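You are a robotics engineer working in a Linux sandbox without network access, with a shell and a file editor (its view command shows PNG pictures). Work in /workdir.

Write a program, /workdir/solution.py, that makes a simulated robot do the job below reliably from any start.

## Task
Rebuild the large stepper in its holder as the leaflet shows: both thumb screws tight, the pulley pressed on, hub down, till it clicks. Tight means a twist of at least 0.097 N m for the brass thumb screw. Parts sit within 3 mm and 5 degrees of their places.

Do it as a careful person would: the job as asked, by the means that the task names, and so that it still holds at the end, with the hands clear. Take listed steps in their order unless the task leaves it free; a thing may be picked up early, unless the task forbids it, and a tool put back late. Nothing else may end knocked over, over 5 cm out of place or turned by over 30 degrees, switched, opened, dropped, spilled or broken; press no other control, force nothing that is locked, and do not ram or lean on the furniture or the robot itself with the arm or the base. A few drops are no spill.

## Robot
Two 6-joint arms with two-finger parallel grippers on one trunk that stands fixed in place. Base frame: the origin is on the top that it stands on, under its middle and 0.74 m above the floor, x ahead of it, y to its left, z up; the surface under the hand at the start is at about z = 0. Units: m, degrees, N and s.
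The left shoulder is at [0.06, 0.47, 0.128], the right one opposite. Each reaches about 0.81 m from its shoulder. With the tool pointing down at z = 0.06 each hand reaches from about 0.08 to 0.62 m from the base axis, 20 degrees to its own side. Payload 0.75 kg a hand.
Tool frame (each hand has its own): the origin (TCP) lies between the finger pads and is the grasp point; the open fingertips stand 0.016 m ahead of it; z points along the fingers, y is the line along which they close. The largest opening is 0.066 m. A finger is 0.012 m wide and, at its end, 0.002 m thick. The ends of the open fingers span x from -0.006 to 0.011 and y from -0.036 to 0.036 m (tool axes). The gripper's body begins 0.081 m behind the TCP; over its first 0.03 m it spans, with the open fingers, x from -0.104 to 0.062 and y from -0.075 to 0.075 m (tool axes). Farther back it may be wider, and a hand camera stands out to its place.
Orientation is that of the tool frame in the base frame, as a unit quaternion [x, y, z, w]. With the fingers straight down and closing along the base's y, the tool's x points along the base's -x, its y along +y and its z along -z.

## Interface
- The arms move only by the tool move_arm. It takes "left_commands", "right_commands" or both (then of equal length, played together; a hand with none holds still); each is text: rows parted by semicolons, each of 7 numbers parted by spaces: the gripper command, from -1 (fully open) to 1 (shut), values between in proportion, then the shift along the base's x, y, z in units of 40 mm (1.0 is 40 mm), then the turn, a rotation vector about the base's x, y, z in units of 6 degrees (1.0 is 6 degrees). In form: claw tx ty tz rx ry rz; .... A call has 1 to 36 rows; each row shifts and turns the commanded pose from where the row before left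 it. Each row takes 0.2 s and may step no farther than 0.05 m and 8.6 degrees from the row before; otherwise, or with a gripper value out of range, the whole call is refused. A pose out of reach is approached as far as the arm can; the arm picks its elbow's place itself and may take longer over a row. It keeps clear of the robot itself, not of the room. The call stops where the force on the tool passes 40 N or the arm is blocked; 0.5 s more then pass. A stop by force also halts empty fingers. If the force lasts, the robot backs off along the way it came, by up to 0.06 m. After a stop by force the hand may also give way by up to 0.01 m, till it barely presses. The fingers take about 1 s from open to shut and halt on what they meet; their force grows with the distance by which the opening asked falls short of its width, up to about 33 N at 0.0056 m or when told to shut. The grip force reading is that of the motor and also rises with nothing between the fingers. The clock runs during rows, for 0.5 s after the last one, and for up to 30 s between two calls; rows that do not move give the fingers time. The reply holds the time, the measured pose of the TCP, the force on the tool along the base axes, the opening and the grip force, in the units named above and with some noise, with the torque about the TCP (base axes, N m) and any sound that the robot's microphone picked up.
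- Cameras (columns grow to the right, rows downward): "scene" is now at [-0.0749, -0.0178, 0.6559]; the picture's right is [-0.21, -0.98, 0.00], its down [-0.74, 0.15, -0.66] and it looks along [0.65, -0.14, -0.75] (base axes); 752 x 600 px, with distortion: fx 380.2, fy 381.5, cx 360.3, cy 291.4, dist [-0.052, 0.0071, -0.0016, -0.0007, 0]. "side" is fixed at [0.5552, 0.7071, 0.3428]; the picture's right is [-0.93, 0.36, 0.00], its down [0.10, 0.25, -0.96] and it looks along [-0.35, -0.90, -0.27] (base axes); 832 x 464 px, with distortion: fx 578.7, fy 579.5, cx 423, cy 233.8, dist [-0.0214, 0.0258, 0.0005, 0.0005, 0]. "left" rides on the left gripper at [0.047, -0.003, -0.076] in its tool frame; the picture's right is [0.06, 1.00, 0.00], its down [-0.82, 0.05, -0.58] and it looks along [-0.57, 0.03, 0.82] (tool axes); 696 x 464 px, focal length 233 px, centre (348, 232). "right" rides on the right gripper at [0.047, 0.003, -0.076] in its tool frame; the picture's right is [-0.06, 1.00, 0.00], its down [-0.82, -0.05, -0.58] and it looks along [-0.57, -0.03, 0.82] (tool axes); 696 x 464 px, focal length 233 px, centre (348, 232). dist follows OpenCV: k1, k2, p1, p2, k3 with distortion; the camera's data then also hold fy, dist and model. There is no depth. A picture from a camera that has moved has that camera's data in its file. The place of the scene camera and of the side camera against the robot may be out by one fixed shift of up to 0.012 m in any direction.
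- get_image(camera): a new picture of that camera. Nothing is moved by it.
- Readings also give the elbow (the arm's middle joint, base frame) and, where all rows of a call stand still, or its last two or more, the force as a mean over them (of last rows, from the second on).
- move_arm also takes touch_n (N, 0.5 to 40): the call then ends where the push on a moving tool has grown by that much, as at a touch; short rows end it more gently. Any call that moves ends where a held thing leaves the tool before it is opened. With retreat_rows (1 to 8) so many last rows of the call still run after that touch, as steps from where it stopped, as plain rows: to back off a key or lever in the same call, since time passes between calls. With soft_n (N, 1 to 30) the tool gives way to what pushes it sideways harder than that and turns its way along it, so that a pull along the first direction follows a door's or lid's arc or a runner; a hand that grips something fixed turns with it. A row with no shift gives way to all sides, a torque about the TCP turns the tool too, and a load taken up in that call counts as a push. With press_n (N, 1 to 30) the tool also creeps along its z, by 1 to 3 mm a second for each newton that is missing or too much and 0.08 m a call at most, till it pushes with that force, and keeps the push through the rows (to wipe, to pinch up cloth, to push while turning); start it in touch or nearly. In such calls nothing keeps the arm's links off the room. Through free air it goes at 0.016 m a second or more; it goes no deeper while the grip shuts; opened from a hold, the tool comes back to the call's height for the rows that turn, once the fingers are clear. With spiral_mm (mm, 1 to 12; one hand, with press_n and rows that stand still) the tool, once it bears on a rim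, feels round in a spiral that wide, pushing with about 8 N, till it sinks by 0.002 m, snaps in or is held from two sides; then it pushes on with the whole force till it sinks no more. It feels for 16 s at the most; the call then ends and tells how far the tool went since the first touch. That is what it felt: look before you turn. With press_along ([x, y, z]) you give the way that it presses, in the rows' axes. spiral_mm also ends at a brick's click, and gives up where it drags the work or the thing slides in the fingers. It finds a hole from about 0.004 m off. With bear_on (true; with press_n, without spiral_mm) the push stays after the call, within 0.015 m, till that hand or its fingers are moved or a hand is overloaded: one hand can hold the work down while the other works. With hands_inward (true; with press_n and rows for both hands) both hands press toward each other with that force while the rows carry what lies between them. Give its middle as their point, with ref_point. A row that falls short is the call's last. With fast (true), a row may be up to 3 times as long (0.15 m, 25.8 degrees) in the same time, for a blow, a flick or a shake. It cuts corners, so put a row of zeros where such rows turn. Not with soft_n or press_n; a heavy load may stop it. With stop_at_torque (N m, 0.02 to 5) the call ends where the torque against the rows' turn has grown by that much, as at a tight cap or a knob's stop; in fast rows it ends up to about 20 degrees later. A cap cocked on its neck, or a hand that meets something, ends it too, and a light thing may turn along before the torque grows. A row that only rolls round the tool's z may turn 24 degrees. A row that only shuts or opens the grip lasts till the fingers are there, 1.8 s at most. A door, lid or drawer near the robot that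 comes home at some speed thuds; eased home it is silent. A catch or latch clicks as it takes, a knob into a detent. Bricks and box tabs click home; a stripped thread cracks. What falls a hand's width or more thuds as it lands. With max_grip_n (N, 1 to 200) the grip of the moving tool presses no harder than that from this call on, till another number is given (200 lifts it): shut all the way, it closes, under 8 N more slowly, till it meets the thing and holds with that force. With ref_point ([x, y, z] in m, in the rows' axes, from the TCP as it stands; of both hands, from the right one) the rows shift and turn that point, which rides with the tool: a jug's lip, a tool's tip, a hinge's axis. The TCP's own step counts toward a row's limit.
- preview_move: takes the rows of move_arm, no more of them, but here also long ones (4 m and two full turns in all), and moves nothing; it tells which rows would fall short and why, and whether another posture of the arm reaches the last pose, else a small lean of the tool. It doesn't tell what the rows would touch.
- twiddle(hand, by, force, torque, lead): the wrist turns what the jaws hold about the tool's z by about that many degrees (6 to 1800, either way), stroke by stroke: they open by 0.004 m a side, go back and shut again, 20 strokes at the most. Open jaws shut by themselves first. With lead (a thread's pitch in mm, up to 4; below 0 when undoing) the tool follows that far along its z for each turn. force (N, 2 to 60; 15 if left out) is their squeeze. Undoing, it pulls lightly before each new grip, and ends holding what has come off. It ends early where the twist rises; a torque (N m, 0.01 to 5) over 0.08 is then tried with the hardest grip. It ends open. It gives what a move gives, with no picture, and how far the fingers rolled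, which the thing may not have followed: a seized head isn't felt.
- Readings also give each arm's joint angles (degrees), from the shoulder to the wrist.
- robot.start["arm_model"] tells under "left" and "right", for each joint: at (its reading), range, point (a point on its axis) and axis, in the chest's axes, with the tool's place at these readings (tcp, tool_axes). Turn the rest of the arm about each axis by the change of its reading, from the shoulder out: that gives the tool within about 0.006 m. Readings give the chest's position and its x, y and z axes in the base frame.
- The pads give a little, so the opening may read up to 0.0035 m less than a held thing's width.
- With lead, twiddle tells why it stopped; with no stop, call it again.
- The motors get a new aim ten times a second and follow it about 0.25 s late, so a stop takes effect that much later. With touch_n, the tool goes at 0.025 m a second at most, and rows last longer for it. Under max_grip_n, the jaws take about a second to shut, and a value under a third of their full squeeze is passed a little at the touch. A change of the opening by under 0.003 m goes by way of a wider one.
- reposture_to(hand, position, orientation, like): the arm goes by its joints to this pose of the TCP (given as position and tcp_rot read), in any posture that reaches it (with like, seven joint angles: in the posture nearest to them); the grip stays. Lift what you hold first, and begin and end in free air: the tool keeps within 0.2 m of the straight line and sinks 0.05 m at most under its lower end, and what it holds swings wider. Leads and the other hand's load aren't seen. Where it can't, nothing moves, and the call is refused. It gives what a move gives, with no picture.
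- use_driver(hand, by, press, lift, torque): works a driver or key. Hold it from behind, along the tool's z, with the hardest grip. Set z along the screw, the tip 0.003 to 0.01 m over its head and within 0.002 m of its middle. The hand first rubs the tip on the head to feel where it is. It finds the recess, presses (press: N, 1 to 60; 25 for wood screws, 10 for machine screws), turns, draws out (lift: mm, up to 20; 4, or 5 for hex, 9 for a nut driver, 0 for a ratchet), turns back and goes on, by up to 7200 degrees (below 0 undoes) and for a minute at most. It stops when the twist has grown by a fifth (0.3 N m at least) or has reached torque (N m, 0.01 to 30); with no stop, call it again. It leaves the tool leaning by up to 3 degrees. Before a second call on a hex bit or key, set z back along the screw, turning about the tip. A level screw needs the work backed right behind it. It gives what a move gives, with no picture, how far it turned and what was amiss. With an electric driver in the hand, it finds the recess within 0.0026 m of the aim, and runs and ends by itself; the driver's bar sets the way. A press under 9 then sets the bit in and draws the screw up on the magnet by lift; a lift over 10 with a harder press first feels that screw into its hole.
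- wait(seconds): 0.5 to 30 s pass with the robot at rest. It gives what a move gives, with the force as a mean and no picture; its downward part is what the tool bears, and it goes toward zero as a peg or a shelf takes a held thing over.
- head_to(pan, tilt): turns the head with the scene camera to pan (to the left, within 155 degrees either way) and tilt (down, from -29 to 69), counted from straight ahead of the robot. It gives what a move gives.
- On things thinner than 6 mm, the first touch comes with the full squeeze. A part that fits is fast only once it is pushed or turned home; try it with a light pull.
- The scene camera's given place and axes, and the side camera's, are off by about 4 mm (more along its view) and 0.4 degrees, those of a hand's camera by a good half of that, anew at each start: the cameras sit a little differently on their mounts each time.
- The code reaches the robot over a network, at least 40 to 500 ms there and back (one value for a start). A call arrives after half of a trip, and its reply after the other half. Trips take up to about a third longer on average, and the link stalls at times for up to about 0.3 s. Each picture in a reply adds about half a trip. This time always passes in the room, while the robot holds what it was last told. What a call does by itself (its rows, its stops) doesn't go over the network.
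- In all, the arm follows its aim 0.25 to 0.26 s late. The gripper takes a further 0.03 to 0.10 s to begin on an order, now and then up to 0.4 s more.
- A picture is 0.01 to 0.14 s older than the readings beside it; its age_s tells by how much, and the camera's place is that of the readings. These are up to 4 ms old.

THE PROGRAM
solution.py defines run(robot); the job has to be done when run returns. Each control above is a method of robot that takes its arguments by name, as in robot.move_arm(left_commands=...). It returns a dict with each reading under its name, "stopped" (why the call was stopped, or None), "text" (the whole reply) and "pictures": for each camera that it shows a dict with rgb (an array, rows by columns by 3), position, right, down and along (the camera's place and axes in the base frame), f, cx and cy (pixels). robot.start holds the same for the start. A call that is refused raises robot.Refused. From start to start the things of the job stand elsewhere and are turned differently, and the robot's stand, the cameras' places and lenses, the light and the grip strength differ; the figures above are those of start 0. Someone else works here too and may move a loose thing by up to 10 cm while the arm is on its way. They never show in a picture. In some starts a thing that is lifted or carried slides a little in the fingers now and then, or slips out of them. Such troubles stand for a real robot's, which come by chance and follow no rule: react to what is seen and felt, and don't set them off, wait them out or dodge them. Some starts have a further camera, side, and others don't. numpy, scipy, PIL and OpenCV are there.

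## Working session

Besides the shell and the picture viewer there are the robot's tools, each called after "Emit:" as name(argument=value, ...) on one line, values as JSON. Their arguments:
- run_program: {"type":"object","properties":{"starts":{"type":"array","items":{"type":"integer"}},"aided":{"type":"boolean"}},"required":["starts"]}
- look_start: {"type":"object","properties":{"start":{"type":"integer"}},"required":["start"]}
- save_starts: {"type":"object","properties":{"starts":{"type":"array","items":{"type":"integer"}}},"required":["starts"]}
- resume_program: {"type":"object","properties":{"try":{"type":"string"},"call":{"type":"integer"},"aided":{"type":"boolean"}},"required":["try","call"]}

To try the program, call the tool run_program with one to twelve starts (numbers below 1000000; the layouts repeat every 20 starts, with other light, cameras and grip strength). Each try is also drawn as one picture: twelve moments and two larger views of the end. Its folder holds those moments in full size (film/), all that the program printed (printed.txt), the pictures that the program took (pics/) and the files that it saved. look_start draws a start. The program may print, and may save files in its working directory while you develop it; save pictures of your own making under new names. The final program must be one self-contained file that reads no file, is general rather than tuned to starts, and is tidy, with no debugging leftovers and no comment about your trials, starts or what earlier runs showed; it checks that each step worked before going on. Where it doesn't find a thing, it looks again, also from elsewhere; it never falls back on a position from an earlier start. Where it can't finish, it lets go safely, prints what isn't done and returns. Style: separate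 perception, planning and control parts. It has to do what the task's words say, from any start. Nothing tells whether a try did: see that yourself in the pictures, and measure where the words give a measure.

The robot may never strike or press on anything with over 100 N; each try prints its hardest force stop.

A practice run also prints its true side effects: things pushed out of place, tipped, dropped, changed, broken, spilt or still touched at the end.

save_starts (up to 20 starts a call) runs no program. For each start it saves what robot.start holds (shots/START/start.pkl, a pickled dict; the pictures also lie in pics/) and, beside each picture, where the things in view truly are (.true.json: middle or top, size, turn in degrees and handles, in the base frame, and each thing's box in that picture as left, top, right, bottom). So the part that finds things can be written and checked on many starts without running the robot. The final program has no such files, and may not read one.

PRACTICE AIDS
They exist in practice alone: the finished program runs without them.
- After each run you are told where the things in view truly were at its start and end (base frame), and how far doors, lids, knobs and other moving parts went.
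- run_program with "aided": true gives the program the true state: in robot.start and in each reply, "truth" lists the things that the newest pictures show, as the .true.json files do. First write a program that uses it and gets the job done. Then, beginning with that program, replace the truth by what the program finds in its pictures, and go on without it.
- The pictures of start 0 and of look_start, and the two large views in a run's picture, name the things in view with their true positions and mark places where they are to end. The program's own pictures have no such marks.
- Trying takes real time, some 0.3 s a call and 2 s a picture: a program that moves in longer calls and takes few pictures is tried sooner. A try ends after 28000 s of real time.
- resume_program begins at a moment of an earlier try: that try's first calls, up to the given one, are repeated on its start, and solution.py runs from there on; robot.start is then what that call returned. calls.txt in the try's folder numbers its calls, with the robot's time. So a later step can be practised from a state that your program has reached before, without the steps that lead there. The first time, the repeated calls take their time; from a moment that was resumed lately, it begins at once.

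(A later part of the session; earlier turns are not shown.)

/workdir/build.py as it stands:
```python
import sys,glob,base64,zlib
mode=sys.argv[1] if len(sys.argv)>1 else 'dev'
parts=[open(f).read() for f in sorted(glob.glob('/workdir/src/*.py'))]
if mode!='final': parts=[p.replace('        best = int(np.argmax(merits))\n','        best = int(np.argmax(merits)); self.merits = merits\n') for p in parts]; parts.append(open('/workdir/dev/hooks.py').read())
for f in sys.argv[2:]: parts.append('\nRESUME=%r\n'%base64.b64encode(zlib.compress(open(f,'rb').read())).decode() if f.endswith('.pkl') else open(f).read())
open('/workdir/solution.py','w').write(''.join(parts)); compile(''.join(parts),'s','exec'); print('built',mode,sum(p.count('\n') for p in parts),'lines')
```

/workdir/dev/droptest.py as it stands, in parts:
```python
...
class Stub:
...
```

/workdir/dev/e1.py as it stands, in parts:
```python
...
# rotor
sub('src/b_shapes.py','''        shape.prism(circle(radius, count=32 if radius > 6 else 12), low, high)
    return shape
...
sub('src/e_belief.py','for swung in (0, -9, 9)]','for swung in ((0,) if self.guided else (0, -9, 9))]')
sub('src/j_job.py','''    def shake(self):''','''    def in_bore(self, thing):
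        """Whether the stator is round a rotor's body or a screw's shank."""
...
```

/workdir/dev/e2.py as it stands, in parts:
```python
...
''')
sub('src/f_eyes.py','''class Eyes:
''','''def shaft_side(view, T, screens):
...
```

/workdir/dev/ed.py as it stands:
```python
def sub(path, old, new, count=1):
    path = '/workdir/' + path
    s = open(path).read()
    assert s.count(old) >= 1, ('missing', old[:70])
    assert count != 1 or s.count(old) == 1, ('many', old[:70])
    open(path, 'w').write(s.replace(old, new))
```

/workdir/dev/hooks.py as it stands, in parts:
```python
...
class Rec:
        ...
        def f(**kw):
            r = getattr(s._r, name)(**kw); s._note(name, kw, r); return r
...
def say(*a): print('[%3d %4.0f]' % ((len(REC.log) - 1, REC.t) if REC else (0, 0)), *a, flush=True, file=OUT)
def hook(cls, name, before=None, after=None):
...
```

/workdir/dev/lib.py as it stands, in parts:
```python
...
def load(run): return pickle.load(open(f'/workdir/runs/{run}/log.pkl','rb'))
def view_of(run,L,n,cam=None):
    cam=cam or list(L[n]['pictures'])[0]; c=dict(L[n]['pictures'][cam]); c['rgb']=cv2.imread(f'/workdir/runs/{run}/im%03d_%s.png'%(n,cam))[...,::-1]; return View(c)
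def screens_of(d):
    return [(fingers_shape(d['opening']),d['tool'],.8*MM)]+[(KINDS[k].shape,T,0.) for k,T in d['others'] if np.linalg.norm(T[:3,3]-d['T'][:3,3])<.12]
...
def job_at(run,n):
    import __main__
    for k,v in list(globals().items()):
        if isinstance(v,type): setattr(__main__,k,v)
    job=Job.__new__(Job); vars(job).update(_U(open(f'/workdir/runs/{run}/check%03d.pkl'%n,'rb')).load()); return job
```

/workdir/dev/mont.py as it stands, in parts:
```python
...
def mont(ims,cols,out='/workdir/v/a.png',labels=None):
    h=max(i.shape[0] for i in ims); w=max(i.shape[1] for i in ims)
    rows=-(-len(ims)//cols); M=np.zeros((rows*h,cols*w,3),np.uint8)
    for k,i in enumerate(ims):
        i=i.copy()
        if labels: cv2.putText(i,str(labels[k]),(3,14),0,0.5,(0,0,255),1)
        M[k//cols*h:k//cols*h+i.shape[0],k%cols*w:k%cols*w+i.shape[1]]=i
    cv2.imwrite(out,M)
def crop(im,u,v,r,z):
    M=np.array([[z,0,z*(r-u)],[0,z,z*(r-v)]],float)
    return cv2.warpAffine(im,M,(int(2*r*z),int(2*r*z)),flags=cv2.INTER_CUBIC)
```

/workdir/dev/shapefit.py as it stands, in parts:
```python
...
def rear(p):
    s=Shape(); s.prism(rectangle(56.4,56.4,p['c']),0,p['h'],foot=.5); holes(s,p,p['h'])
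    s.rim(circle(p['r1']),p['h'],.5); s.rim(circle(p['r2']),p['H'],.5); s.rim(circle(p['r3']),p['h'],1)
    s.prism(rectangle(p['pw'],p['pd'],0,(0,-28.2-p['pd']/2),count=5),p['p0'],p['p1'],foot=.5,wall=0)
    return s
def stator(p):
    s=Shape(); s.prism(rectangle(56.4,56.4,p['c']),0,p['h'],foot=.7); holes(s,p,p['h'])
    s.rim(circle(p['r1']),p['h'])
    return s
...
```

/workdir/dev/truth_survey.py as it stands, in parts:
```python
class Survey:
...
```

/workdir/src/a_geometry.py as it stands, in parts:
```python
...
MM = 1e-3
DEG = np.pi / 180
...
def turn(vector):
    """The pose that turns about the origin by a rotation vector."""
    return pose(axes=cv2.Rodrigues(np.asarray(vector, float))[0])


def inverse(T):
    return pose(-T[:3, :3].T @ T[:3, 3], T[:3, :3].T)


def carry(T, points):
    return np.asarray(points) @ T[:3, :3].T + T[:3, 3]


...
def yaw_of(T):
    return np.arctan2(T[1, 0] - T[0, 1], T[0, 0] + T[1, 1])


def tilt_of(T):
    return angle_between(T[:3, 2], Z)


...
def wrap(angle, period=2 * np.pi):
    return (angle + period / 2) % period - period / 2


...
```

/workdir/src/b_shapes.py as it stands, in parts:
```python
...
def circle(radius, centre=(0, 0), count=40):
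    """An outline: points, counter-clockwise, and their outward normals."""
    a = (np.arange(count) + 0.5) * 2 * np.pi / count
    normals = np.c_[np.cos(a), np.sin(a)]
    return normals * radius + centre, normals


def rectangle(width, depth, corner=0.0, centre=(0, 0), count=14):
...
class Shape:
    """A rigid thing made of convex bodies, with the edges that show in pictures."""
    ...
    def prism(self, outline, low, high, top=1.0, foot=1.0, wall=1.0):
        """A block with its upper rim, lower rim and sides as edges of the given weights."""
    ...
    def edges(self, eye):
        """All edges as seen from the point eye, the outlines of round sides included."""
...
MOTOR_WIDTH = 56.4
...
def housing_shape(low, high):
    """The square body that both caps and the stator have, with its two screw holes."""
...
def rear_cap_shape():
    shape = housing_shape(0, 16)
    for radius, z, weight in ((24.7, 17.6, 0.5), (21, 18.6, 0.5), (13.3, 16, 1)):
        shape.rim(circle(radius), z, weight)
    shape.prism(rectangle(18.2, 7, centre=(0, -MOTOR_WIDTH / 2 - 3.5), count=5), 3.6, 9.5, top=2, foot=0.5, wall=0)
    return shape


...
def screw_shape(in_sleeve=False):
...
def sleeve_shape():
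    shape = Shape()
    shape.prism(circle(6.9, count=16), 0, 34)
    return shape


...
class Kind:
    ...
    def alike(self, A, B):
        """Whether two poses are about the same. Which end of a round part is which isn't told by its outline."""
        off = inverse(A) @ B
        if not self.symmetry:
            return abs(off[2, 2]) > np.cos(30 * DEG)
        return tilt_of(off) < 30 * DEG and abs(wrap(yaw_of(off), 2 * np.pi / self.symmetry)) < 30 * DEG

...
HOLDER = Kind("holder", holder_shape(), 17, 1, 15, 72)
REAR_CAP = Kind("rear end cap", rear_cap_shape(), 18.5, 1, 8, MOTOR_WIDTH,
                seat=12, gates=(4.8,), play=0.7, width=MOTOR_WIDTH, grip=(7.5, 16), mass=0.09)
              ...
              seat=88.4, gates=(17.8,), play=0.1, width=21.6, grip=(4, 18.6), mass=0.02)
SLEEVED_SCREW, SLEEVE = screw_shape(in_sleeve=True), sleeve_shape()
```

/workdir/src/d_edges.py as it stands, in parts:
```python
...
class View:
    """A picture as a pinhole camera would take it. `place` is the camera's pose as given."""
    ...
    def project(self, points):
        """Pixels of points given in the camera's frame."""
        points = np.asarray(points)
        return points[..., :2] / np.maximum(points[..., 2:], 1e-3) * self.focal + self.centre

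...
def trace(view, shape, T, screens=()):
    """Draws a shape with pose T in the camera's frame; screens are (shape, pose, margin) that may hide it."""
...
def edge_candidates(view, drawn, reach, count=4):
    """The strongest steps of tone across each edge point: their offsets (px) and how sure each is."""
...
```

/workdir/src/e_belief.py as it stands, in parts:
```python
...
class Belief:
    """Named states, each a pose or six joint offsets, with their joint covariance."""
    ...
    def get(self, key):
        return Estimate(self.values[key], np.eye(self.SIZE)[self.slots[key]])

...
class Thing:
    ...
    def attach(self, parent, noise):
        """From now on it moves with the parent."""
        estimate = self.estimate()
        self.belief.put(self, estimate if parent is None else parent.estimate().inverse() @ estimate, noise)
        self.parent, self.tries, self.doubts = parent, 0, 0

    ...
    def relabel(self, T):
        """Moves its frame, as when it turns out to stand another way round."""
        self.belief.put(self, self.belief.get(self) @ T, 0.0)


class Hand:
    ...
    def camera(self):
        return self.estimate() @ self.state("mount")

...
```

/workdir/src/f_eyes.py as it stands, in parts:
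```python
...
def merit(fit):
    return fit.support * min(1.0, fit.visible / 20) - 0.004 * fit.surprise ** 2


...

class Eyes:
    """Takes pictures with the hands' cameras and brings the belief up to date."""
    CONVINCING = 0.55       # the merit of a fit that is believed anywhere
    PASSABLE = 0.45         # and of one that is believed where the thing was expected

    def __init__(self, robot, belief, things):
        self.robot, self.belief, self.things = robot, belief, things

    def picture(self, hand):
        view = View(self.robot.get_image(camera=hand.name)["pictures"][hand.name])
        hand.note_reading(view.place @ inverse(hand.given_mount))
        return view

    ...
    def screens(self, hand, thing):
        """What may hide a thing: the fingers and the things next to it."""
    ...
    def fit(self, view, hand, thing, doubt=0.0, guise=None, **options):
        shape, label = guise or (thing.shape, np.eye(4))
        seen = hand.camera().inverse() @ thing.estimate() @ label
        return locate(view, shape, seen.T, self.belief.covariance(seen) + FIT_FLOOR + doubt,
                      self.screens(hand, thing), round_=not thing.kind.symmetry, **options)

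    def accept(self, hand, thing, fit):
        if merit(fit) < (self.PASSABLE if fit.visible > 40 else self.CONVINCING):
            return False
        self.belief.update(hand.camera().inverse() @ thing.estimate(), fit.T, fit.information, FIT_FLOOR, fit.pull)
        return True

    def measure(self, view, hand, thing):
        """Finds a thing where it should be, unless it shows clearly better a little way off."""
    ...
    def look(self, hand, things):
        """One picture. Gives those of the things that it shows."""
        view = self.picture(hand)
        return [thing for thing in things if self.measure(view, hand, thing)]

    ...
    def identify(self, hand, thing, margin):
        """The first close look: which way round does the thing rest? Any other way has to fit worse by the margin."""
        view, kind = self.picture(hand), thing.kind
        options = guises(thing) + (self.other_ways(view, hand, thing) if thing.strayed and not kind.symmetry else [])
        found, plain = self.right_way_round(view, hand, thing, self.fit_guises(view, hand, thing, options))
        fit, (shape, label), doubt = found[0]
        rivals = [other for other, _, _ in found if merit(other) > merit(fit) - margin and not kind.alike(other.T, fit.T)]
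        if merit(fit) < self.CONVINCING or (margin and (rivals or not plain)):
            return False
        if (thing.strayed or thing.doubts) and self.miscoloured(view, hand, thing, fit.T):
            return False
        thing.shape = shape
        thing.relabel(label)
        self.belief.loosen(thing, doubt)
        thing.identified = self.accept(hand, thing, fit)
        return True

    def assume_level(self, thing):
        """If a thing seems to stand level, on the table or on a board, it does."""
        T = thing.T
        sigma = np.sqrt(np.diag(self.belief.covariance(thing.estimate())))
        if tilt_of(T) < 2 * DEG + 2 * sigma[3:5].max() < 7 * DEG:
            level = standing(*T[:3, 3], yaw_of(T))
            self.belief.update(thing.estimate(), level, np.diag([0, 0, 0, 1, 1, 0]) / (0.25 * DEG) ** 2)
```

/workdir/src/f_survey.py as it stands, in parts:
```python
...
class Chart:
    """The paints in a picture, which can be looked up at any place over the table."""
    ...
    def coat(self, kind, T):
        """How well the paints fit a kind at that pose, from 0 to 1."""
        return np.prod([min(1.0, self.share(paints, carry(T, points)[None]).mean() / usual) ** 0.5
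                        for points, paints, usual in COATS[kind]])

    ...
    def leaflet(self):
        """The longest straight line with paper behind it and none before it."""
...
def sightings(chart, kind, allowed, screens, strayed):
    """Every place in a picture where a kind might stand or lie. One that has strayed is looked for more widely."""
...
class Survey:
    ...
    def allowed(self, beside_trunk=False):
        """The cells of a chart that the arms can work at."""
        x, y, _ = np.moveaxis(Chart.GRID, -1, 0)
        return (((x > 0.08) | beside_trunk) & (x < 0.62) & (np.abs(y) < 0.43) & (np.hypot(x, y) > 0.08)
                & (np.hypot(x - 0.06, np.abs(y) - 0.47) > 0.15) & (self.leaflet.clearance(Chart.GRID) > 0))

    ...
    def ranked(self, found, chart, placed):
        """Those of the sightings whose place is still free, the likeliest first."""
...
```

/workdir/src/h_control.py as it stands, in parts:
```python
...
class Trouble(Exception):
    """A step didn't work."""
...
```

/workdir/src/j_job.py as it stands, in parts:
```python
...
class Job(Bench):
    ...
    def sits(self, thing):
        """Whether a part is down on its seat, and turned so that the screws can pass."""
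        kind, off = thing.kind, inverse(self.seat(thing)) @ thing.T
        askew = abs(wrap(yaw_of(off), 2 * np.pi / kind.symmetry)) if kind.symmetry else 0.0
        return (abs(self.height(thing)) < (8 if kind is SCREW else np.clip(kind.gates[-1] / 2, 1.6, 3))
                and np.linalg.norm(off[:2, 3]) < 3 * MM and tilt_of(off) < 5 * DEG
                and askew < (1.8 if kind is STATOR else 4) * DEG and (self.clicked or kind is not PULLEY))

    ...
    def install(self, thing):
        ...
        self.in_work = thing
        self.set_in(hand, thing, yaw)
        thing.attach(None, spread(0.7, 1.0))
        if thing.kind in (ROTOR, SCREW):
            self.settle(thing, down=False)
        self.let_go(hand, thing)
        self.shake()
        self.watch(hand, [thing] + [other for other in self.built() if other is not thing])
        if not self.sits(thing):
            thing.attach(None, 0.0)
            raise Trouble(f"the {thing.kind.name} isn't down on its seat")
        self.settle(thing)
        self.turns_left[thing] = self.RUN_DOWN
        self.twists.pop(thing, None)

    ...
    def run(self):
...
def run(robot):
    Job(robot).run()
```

```bash
cd /workdir && cat > dev/plug.py <<'E'
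import os; os.environ['OMP_NUM_THREADS']='1'; os.environ['OPENBLAS_NUM_THREADS']='1'
from lib import *
from multiprocessing import Pool
def cases(run):
    try: L,D=load(run)
    except Exception: return []
    out=[]; first_stator=min([d['n'] for d in D if d.get('kind')=='stator']+[1e9])
    for d in D:
        if d.get('kind')=='rear end cap' and 'others' in d and d['sup']>.55 and d['n']<first_stator and os.path.exists(f'/workdir/runs/{run}/im%03d_%s.png'%(d['n'],d['cam'])):
            e=dict(d); e['run']=run; e['pic']=L[d['n']]['pictures'][d['cam']]
            if run.startswith('039'): e['T']=e['T']@turn(Z*np.pi)
            out.append(e)
    return out
def view_d(d):
    c=dict(d['pic']); c['rgb']=cv2.imread(f"/workdir/runs/{d['run']}/im%03d_%s.png"%(d['n'],d['cam']))[...,::-1]; return View(c)
if __name__=='__main__':
    runs=[f.split('/')[3] for p in ('016','017','019','023','024','025','030','032','039') for f in sorted(glob.glob(f'/workdir/runs/{p}_*/log.pkl'))]
    cs=[c for r in Pool(2).map(cases,runs) for c in r]
    pickle.dump(cs,open('/workdir/dev/plugcases.pkl','wb')); print(len(runs),len(cs))
    firsts={}
    for c in cs: firsts.setdefault(c['run'],c)
    ims=[];labs=[]
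    for c in list(firsts.values())[-36:]:
        v=view_d(c); t=trace(v,REAR_CAP.shape,c['T'],screens_of(c)); ce=v.project(carry(c['T'],np.array([0,-10,8])*MM)); R=75; z=1.6
        im=crop((255*(v.rgb[...,::-1]/255)**0.8).astype(np.uint8),*ce,R,z)
        for p,q in zip(t.pixels,t.edges.points):
            if q[1]<-28.5*MM: cv2.circle(im,tuple(((p-ce+R)*z*16).astype(int)),12,(0,0,255),-1,cv2.LINE_AA,4)
        ims.append(im); labs.append(c['run'][:3]+c['run'][-4:])
    mont(ims,6,labels=labs)
E
cd dev && time python plug.py && cat mont.py
```

```text
89 1122
import cv2,numpy as np
def mont(ims,cols,out='/workdir/v/a.png',labels=None):
    h=max(i.shape[0] for i in ims); w=max(i.shape[1] for i in ims)
    rows=-(-len(ims)//cols); M=np.zeros((rows*h,cols*w,3),np.uint8)
    for k,i in enumerate(ims):
        i=i.copy()
        if labels: cv2.putText(i,str(labels[k]),(3,14),0,0.5,(0,0,255),1)
        M[k//cols*h:k//cols*h+i.shape[0],k%cols*w:k%cols*w+i.shape[1]]=i
    cv2.imwrite(out,M)
def crop(im,u,v,r,z):
    M=np.array([[z,0,z*(r-u)],[0,z,z*(r-v)]],float)
    return cv2.warpAffine(im,M,(int(2*r*z),int(2*r*z)),flags=cv2.INTER_CUBIC)
real	0m2.223s
user	0m2.514s
sys	0m0.197s
```

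View /workdir/v/a.png

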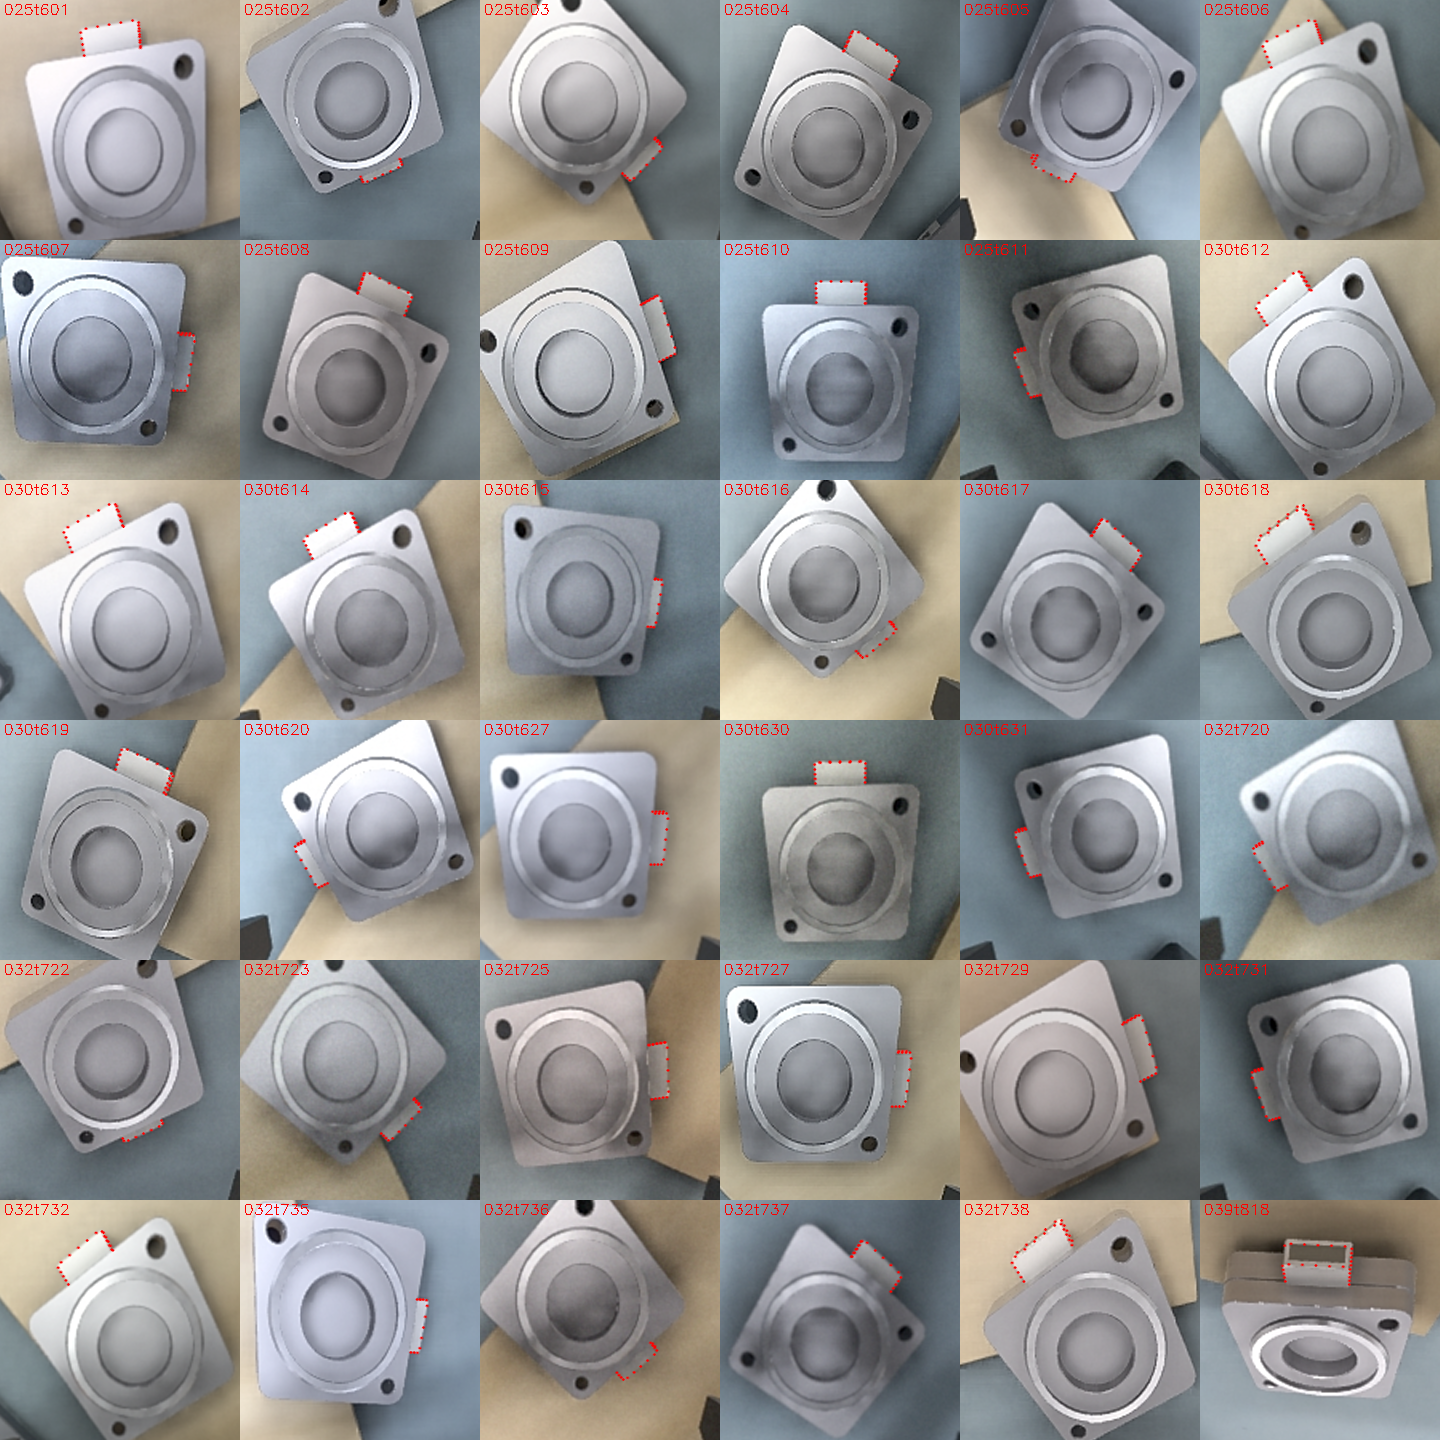

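```bash
cd /workdir/dev && cat > plug2.py <<'E'
from plug import *
def plug_shape():
    shape=Shape(); shape.prism(rectangle(18.2, 7, centre=(0, -MOTOR_WIDTH / 2 - 3.5), count=10), 3.6, 9.5, foot=0, wall=0); return shape
PL=plug_shape(); BODY=housing_shape(0,16)
def shown(view,T,screens):
    drawn=trace(view,PL,T,[(BODY,T,0.6*MM),*screens])
    if drawn.weights.sum()<3: return np.nan,drawn.weights.sum()
    found,sure=edge_candidates(view,drawn,2.5)
    return drawn.weights@(np.sqrt(sure)*np.exp(-.5*(found/1.0)**2)).max(axis=1)/drawn.weights.sum(),drawn.weights.sum()
def one(c):
    v=view_d(c); sc=screens_of(c)
    hs=[T for k,T in c['others'] if k=='holder']; rel=inverse(hs[0])@c['T'] if hs else np.eye(4)*9
    over=np.linalg.norm(rel[:2,3])<.01
    return (*shown(v,c['T'],sc),*shown(v,c['T']@turn(Z*np.pi),sc),over,rel[2,3]/MM-12,c['opening']/MM,c['n'])
if __name__=='__main__':
    cs=pickle.load(open('/workdir/dev/plugcases.pkl','rb'))
    R=np.array(Pool(2).map(one,cs,20),float); pickle.dump(R,open('/workdir/dev/plugR.pkl','wb'))
    first=np.array([i==0 or cs[i-1]['run']!=c['run'] for i,c in enumerate(cs)]); last=np.r_[first[1:],True]
    q=[0,1,5,25,50,75,95,99,100]
    for name,m in (('first',first),('table',R[:,4]==0),('over',R[:,4]==1),('last',last)):
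        print(name,m.sum(),'nan',np.isnan(R[m,0]).sum(),np.isnan(R[m,2]).sum())
        for l,x in (('true',R[m,0]),('opp',R[m,2]),('diff',R[m,0]-R[m,2])): print('  ',l,np.nanpercentile(x,q))
    bad=np.flatnonzero((R[:,0]-R[:,2]<.15)|(R[:,2]>.5)|(R[:,0]<.35))
    print(len(bad)); ims=[];labs=[]
    for i in bad[np.argsort(np.nan_to_num(R[bad,0]-R[bad,2],nan=.1))][:30]:
        c=cs[i]; v=view_d(c); ce=v.project(carry(c['T'],np.array([0,0,8])*MM)); r=120; z=1.0
        im=crop((255*(v.rgb[...,::-1]/255)**0.8).astype(np.uint8),*ce,r,z)
        for T,col in ((c['T'],(0,255,0)),(c['T']@turn(Z*np.pi),(0,0,255))):
            for p in trace(v,PL,T,[(BODY,T,.6*MM),*screens_of(c)]).pixels: cv2.circle(im,tuple(((p-ce+r)*z*16).astype(int)),10,col,-1,cv2.LINE_AA,4)
        ims.append(im); labs.append('%s.%d %.2f %.2f'%(c['run'][-3:],c['n'],R[i,0],R[i,2]))
    mont(ims,6,labels=labs)
E
time python plug2.py
```

```text
first 89 nan 0 1
   true [0.73 0.83 0.89 0.93 0.96 0.98 0.99 0.99 0.99]
   opp [0.19 0.21 0.22 0.3  0.38 0.46 0.58 0.62 0.63]
   diff [0.32 0.34 0.39 0.48 0.57 0.66 0.73 0.76 0.77]
table 650 nan 134 192
   true [0.07 0.28 0.61 0.83 0.91 0.95 0.98 0.99 0.99]
   opp [0.05 0.06 0.14 0.25 0.32 0.42 0.61 0.92 0.97]
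   diff [-0.67 -0.6   0.21  0.51  0.62  0.69  0.81  0.87  0.91]
over 472 nan 93 132
   true [0.38 0.7  0.8  0.87 0.91 0.95 0.98 0.98 0.99]
   opp [0.06 0.09 0.13 0.2  0.26 0.34 0.55 0.73 0.87]
   diff [-0.1   0.16  0.27  0.56  0.67  0.75  0.83  0.87  0.89]
last 89 nan 9 12
   true [0.44 0.61 0.81 0.91 0.94 0.97 0.98 0.99 0.99]
   opp [0.06 0.07 0.11 0.18 0.23 0.32 0.46 0.73 0.73]
   diff [0.25 0.26 0.46 0.63 0.72 0.77 0.85 0.88 0.89]
85
real	0m18.521s
user	0m28.776s
sys	0m5.929s
```

View /workdir/v/a.png

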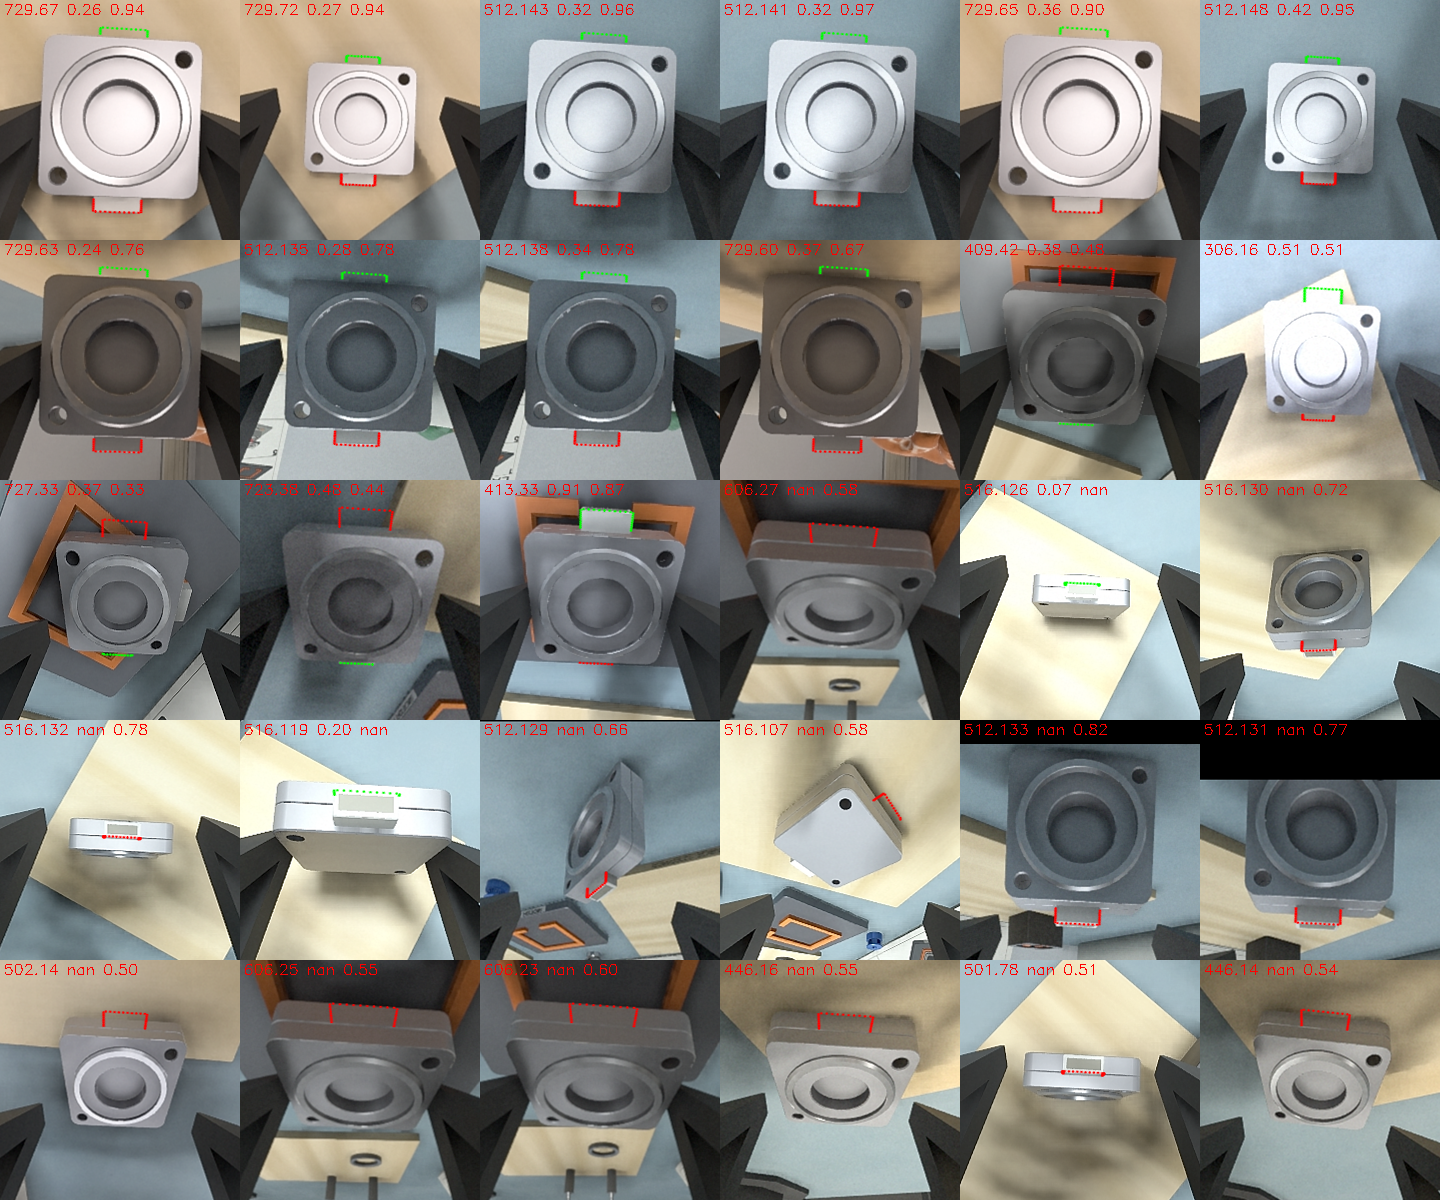

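```bash
cd /workdir/dev && python - <<'E'
import glob,re,numpy as np
np.set_printoptions(precision=2,suppress=True,linewidth=200)
for kind in ('rear end cap','stator','rotor','front end cap','pulley'):
    rows=[]
    for p in ('024','025','030','032'):
        for f in sorted(glob.glob(f'/workdir/runs/{p}_*/trace.txt')):
            ls=[l for l in open(f) if 'SETTLE '+kind in l]
            for l in ls[-1:] if kind=='rotor' else ls[:1]:
                v=np.array(l[l.rindex('[')+1:l.rindex(']')].split(),float); rows.append([np.hypot(*v[:2]),v[2],np.hypot(*v[3:5]),v[5]])
    R=np.array(rows); print(kind,len(R)); print(np.percentile(R,[0,5,50,95,100],axis=0).T)
E
cat > hold.py <<'E'
from plug import *
def one(run):
    L,D=load(run); n=next(n for n,e in enumerate(L) if n and 'scene' in e['pictures']); v=view_of(run,L,n,'scene'); ch=Chart(v,v.place)
    sv=Survey(None,Belief(),[]); sv.leaflet=ch.leaflet(); f=sv.ranked(sightings(ch,HOLDER,sv.allowed(),[],False),ch,[])
    riv=[s.score for s in f if abs(wrap(yaw_of(s.T)-yaw_of(f[0].T),2*np.pi))>.5]
    half=f[0].T@turn(Z*np.pi)
    return run,f[0].score,max(riv+[0]),ch.coat(HOLDER,f[0].T),ch.coat(HOLDER,half)
if __name__=='__main__':
    runs=[f.split('/')[3] for p in ('019','023','024','025','030','032','039') for f in sorted(glob.glob(f'/workdir/runs/{p}_*/log.pkl'))]
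    R=Pool(2).map(one,runs); A=np.array([r[1:] for r in R]); print(np.percentile(A,[0,5,50,95,100],axis=0).T); print(np.sort(A[:,1]/A[:,0])[-8:])
E
time python hold.py
```

```text
rear end cap 46
[[ 0.14  0.22  0.51  0.98  1.24]
 [-0.4  -0.2   0.15  0.9   1.4 ]
 [ 0.    0.11  0.57  0.97  1.17]
 [-0.5  -0.38  0.    0.28  0.6 ]]
stator 46
[[ 0.1   0.16  0.54  1.56  2.22]
 [-0.9  -0.65  0.2   0.67  0.8 ]
 [ 0.    0.11  0.32  1.07  1.17]
 [-0.7  -0.4   0.    0.28  0.6 ]]
rotor 45
[[ 0.    0.    0.1   0.67  1.22]
 [-0.5  -0.3   0.4   1.66  2.9 ]
 [ 0.1   0.1   0.28  0.49  0.64]
 [ 0.    0.    0.   -0.    0.  ]]
front end cap 45
[[ 0.1   0.1   0.32  0.7   0.78]
 [-0.6  -0.28  0.2   0.76  1.4 ]
 [ 0.    0.1   0.41  0.69  0.81]
 [-1.   -0.58  0.    0.4   0.8 ]]
pulley 37
[[ 0.1   0.14  0.54  1.6   2.48]
 [-2.   -1.02 -0.1   0.6   0.9 ]
 [ 0.1   0.2   1.21  2.12  2.42]
 [ 0.    0.    0.    0.    0.  ]]
[[0.61 0.75 0.83 0.88 0.9 ]
 [0.04 0.1  0.22 0.31 0.36]
 [0.75 1.   1.   1.   1.  ]
 [0.02 0.02 0.03 0.05 0.06]]
[0.36 0.36 0.36 0.38 0.39 0.4  0.43 0.44]
real	0m30.519s
user	0m57.938s
sys	0m1.938s
```

```bash
cd /workdir/dev && cat ed.py && python - <<'E'
from ed import sub
sub('src/b_shapes.py','''    shape.prism(rectangle(18.2, 7, centre=(0, -MOTOR_WIDTH / 2 - 3.5), count=5), 3.6, 9.5, top=2, foot=0.5, wall=0)
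    return shape
''','''    shape.prism(plug_outline(5), 3.6, 9.5, top=2, foot=0.5, wall=0)
    return shape


def plug_outline(count):
    return rectangle(18.2, 7, centre=(0, -MOTOR_WIDTH / 2 - 3.5), count=count)


def plug_shape():
    shape = Shape()
    shape.prism(plug_outline(10), 3.6, 9.5, foot=0, wall=0)
    return shape
''')
sub('src/b_shapes.py','''SLEEVED_SCREW, SLEEVE = screw_shape(in_sleeve=True), sleeve_shape()
''','''SLEEVED_SCREW, SLEEVE = screw_shape(in_sleeve=True), sleeve_shape()
PLUG, PLUGLESS_CAP = plug_shape(), housing_shape(0, 16)
''')
sub('src/b_shapes.py','''        """Whether two poses are about the same. Which end of a round part is which isn't told by its outline."""''',
'''        """Whether two poses are about the same, but for a round part's ends or a plug's side, which have their own tests."""''')
sub('src/b_shapes.py','''abs(wrap(yaw_of(off), 2 * np.pi / self.symmetry)) < 30 * DEG''','''abs(wrap(yaw_of(off), np.pi)) < 30 * DEG''')
sub('src/f_eyes.py','''class Eyes:
''','''def plug_side(view, T, screens):
    """Above 0 if the rear cap's plug shows on its own side, below 0 if on the opposite one. A hidden side tells nothing."""
    shown = []
    for side in T, T @ turn(Z * np.pi):
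        drawn = trace(view, PLUG, side, [(PLUGLESS_CAP, side, 0.6 * MM), *screens])
        found, sure = edge_candidates(view, drawn, 2.5) if len(drawn.pixels) else np.zeros((2, 0, 1))
        support = (np.sqrt(sure) * np.exp(-0.5 * found ** 2)).max(axis=1)
        shown.append(drawn.weights @ (support - 0.6) / max(drawn.weights.sum(), 12))
    return shown[0] - shown[1]


class Eyes:
''')
sub('src/f_eyes.py','''        if merit(fit) < self.CONVINCING or (margin and (rivals or not plain)):
            return False''','''        plug = plug_side(view, fit.T, self.screens(hand, thing)) if kind is REAR_CAP else 1.0
        if merit(fit) < self.CONVINCING or (margin and (rivals or not plain or abs(plug) < 0.25)):
            return False''')
sub('src/f_eyes.py','''        thing.identified = self.accept(hand, thing, fit)
        return True
''','''        thing.identified = self.accept(hand, thing, fit)
        if plug < 0:
            thing.relabel(turn(Z * np.pi))
        return True

    def plug_shows(self, hand, cap):
        """One picture. Whether the rear cap's plug is on the side where it is believed to be."""
        view = self.picture(hand)
        return self.measure(view, hand, cap) and plug_side(view, inverse(hand.camera().T) @ cap.T, self.screens(hand, cap)) > 0.1
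''')
sub('src/j_job.py','''and tilt_of(off) < 5 * DEG
''','''and tilt_of(off) < (2 if kind.symmetry else 5) * DEG
''')
sub('src/j_job.py','''        if not self.sits(thing):
            thing.attach(None, 0.0)
''','''        if thing is self.rear and not (self.view(hand, thing.middle, 0.075) and self.eyes.plug_shows(hand, thing)):
            raise Trouble("the rear end cap's plug doesn't show in the holder's gap")
        if not self.sits(thing):
            thing.attach(None, 0.0)
''')
E
cat > plug3.py <<'E'
from plug import *
from droptest import Stub
def one(c): return plug_side(view_d(c),c['T'],screens_of(c))
def ident(run):
    L,D=load(run); job=job_at(run,4); [vars(t).setdefault('doubts',0) for t in job.things]; st=Stub(run,L); job.robot=job.eyes.robot=job.survey.robot=st
    lines=open(f'/workdir/runs/{run}/trace.txt').read().split('\n'); ids=[]
    for l in lines:
        if 'IDENT rear' in l: ids.append(int(l[1:].split()[0]))
        if 'PICK' in l or 'TROUBLE' in l: break
    if not ids or not job.rear.found: return
    for n in [d['n'] for d in D if d.get('kind')=='holder' and d['n']<ids[0]]:
        hand=next(h for h in job.hands if h.name in L[n]['pictures']); hand.opening=.066; st.n=n; job.eyes.look(hand,[job.holder])
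    s=''
    for n,m in zip(ids,(.02,.015,.01,0)):
        hand=next(h for h in job.hands if h.name in L[n]['pictures']); hand.opening=.066; st.n=n
        r=job.eyes.identify(hand,job.rear,m); s+='T' if r else 'f'
        if r: break
    ref=[d for d in D if d.get('kind')=='rear end cap' and d['n']==n]
    return run,s,len(ids),round(yaw_of(job.rear.T)/DEG),round(tilt_of(job.rear.T)/DEG),ref and round(abs(yaw_of(inverse(ref[0]['T'])@inverse(hand.camera().T)@job.rear.T))/DEG)
if __name__=='__main__':
    cs=pickle.load(open('/workdir/dev/plugcases.pkl','rb'))
    R=np.array(Pool(2).map(one,cs,20)); first=np.array([i==0 or cs[i-1]['run']!=c['run'] for i,c in enumerate(cs)]); last=np.r_[first[1:],True]
    for name,m in (('first',first),('all',R==R),('last',last)): print(name,np.percentile(R[m],[0,1,2,5,25,50,100]))
    print('818',[(c['n'],round(r,2)) for c,r in zip(cs,R) if c['run'].startswith('039')])
    runs=[f.split('/')[3] for p in ('025','030','032','039') for f in sorted(glob.glob(f'/workdir/runs/{p}_*/log.pkl'))]
    for r in Pool(2).map(ident,runs): print(r)
E
time python plug3.py
```

```text
def sub(path, old, new, count=1):
    path = '/workdir/' + path
    s = open(path).read()
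    assert s.count(old) >= 1, ('missing', old[:70])
    assert count != 1 or s.count(old) == 1, ('many', old[:70])
    open(path, 'w').write(s.replace(old, new))
first [0.13 0.3  0.34 0.38 0.47 0.56 0.77]
all [-0.67 -0.28 -0.06  0.03  0.25  0.38  0.88]
last [-0.14  0.03  0.08  0.23  0.36  0.62  0.85]
818 [(14, np.float64(0.13)), (17, np.float64(0.65)), (19, np.float64(0.61)), (21, np.float64(0.56)), (24, np.float64(0.67)), (26, np.float64(0.45)), (28, np.float64(0.38)), (30, np.float64(0.54)), (32, np.float64(0.6)), (34, np.float64(0.51)), (38, np.float64(0.71))]multiprocessing.pool.RemoteTraceback: 
"""
Traceback (most recent call last):
  File "/workdir/dev/plug3.py", line 5, in ident
    L,D=load(run); job=job_at(run,4); [vars(t).setdefault('doubts',0) for t in job.things]; st=Stub(run,L); job.robot=job.eyes.robot=job.survey.robot=st
                       ~~~~~~^^^^^^^
  File "/workdir/dev/lib.py", line 45, in job_at
    job=Job.__new__(Job); vars(job).update(_U(open(f'/workdir/runs/{run}/check%03d.pkl'%n,'rb')).load()); return job
                                              ~~~~^^^^^^^^^^^^^^^^^^^^^^^^^^^^^^^^^^^^^^^^^^^^^
FileNotFoundError: [Errno 2] No such file or directory: '/workdir/runs/025_start600/check004.pkl'
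"""

The above exception was the direct cause of the following exception:

Traceback (most recent call last):
  File "/workdir/dev/plug3.py", line 26, in <module>
    for r in Pool(2).map(ident,runs): print(r)
             ~~~~~~~~~~~^^^^^^^^^^^^
FileNotFoundError: [Errno 2] No such file or directory: '/workdir/runs/025_start600/check004.pkl'

real	0m19.072s
user	0m29.828s
sys	0m6.502s
```

```bash
cd /workdir/dev && sed -i "s/job=job_at(run,4);/job=job_at(run,sorted(int(c.split('check')[1][:-4]) for c in glob.glob(f'\/workdir\/runs\/{run}\/check*.pkl'))[1]);/" plug3.py && time python plug3.py 2>&1 | tail -40
```

```text
first [0.13 0.3  0.34 0.38 0.47 0.56 0.77]
all [-0.67 -0.28 -0.06  0.03  0.25  0.38  0.88]
last [-0.14  0.03  0.08  0.23  0.36  0.62  0.85]
818 [(14, np.float64(0.13)), (17, np.float64(0.65)), (19, np.float64(0.61)), (21, np.float64(0.56)), (24, np.float64(0.67)), (26, np.float64(0.45)), (28, np.float64(0.38)), (30, np.float64(0.54)), (32, np.float64(0.6)), (34, np.float64(0.51)), (38, np.float64(0.71))]
multiprocessing.pool.RemoteTraceback: 
"""
Traceback (most recent call last):
  File "/workdir/dev/plug3.py", line 5, in ident
    L,D=load(run); job=job_at(run,sorted(int(c.split('check')[1][:-4]) for c in glob.glob(f'/workdir/runs/{run}/check*.pkl'))[1]); [vars(t).setdefault('doubts',0) for t in job.things]; st=Stub(run,L); job.robot=job.eyes.robot=job.survey.robot=st
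                                  ~~~~~~~~~~~~~~~~~~~~~~~~~~~~~~~~~~~~~~~~~~~~~~~~~~~~~~~~~~~~~~~~~~~~~~~~~~~~~~~~~~~~~~~~~~~^^^
IndexError: list index out of range
"""

The above exception was the direct cause of the following exception:

Traceback (most recent call last):
  File "/workdir/dev/plug3.py", line 26, in <module>
    for r in Pool(2).map(ident,runs): print(r)
             ~~~~~~~~~~~^^^^^^^^^^^^
IndexError: list index out of range
real	0m19.615s
user	0m31.022s
sys	0m6.918s
```

```bash
cd /workdir/dev && for r in 025 030 032; do echo $r $(ls ../runs/${r}_*/check*.pkl 2>/dev/null | wc -l); done; python - <<'E'
s=open('plug3.py').read()
s=s.replace("def ident(run):\n","def ident(run):\n    if len(glob.glob(f'/workdir/runs/{run}/check*.pkl'))<2: return\n").replace("for r in Pool(2).map(ident,runs): print(r)","print(*filter(None,Pool(2).map(ident,runs)),sep='\\n')").replace("('025','030','032','039')","('024','025','030','032','039')")
open('plug3.py','w').write(s)
E
time python plug3.py 2>&1 | tail -52 | cut -c1-200
```

```text
025 12
030 12
032 12
first [0.13 0.3  0.34 0.38 0.47 0.56 0.77]
all [-0.67 -0.28 -0.06  0.03  0.25  0.38  0.88]
last [-0.14  0.03  0.08  0.23  0.36  0.62  0.85]
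818 [(14, np.float64(0.13)), (17, np.float64(0.65)), (19, np.float64(0.61)), (21, np.float64(0.56)), (24, np.float64(0.67)), (26, np.float64(0.45)), (28, np.float64(0.38)), (30, np.float64(0.54)), (32
('039_start818', 'T', 2, -79, 14, [])
real	0m19.589s
user	0m30.255s
sys	0m6.694s
```

```bash
cd /workdir && cat > dev/x_flip.py <<'E'

# dev: misidentify the rear cap once; stop once the stator is seated
FLIPPED = []
def _flip(r, eyes, hand, thing, margin):
    if r and thing.kind is REAR_CAP and not FLIPPED:
        FLIPPED.append(1); thing.relabel(turn(Z * np.pi)); say('FLIPPED')
hook(Eyes, 'identify', after=_flip)
hook(Eyes, 'plug_shows', after=lambda r, *a: say('PLUG', r))
_ps = plug_side
def plug_side(*a):
    r = _ps(*a); say('  plug_side %.2f' % r); return r
_steps = Job.next_step
def _short(job):
    return None if job.stator.seated else _steps(job)
Job.next_step = _short
E
python build.py dev dev/x_flip.py
```

```text
built dev 2600 lines
```

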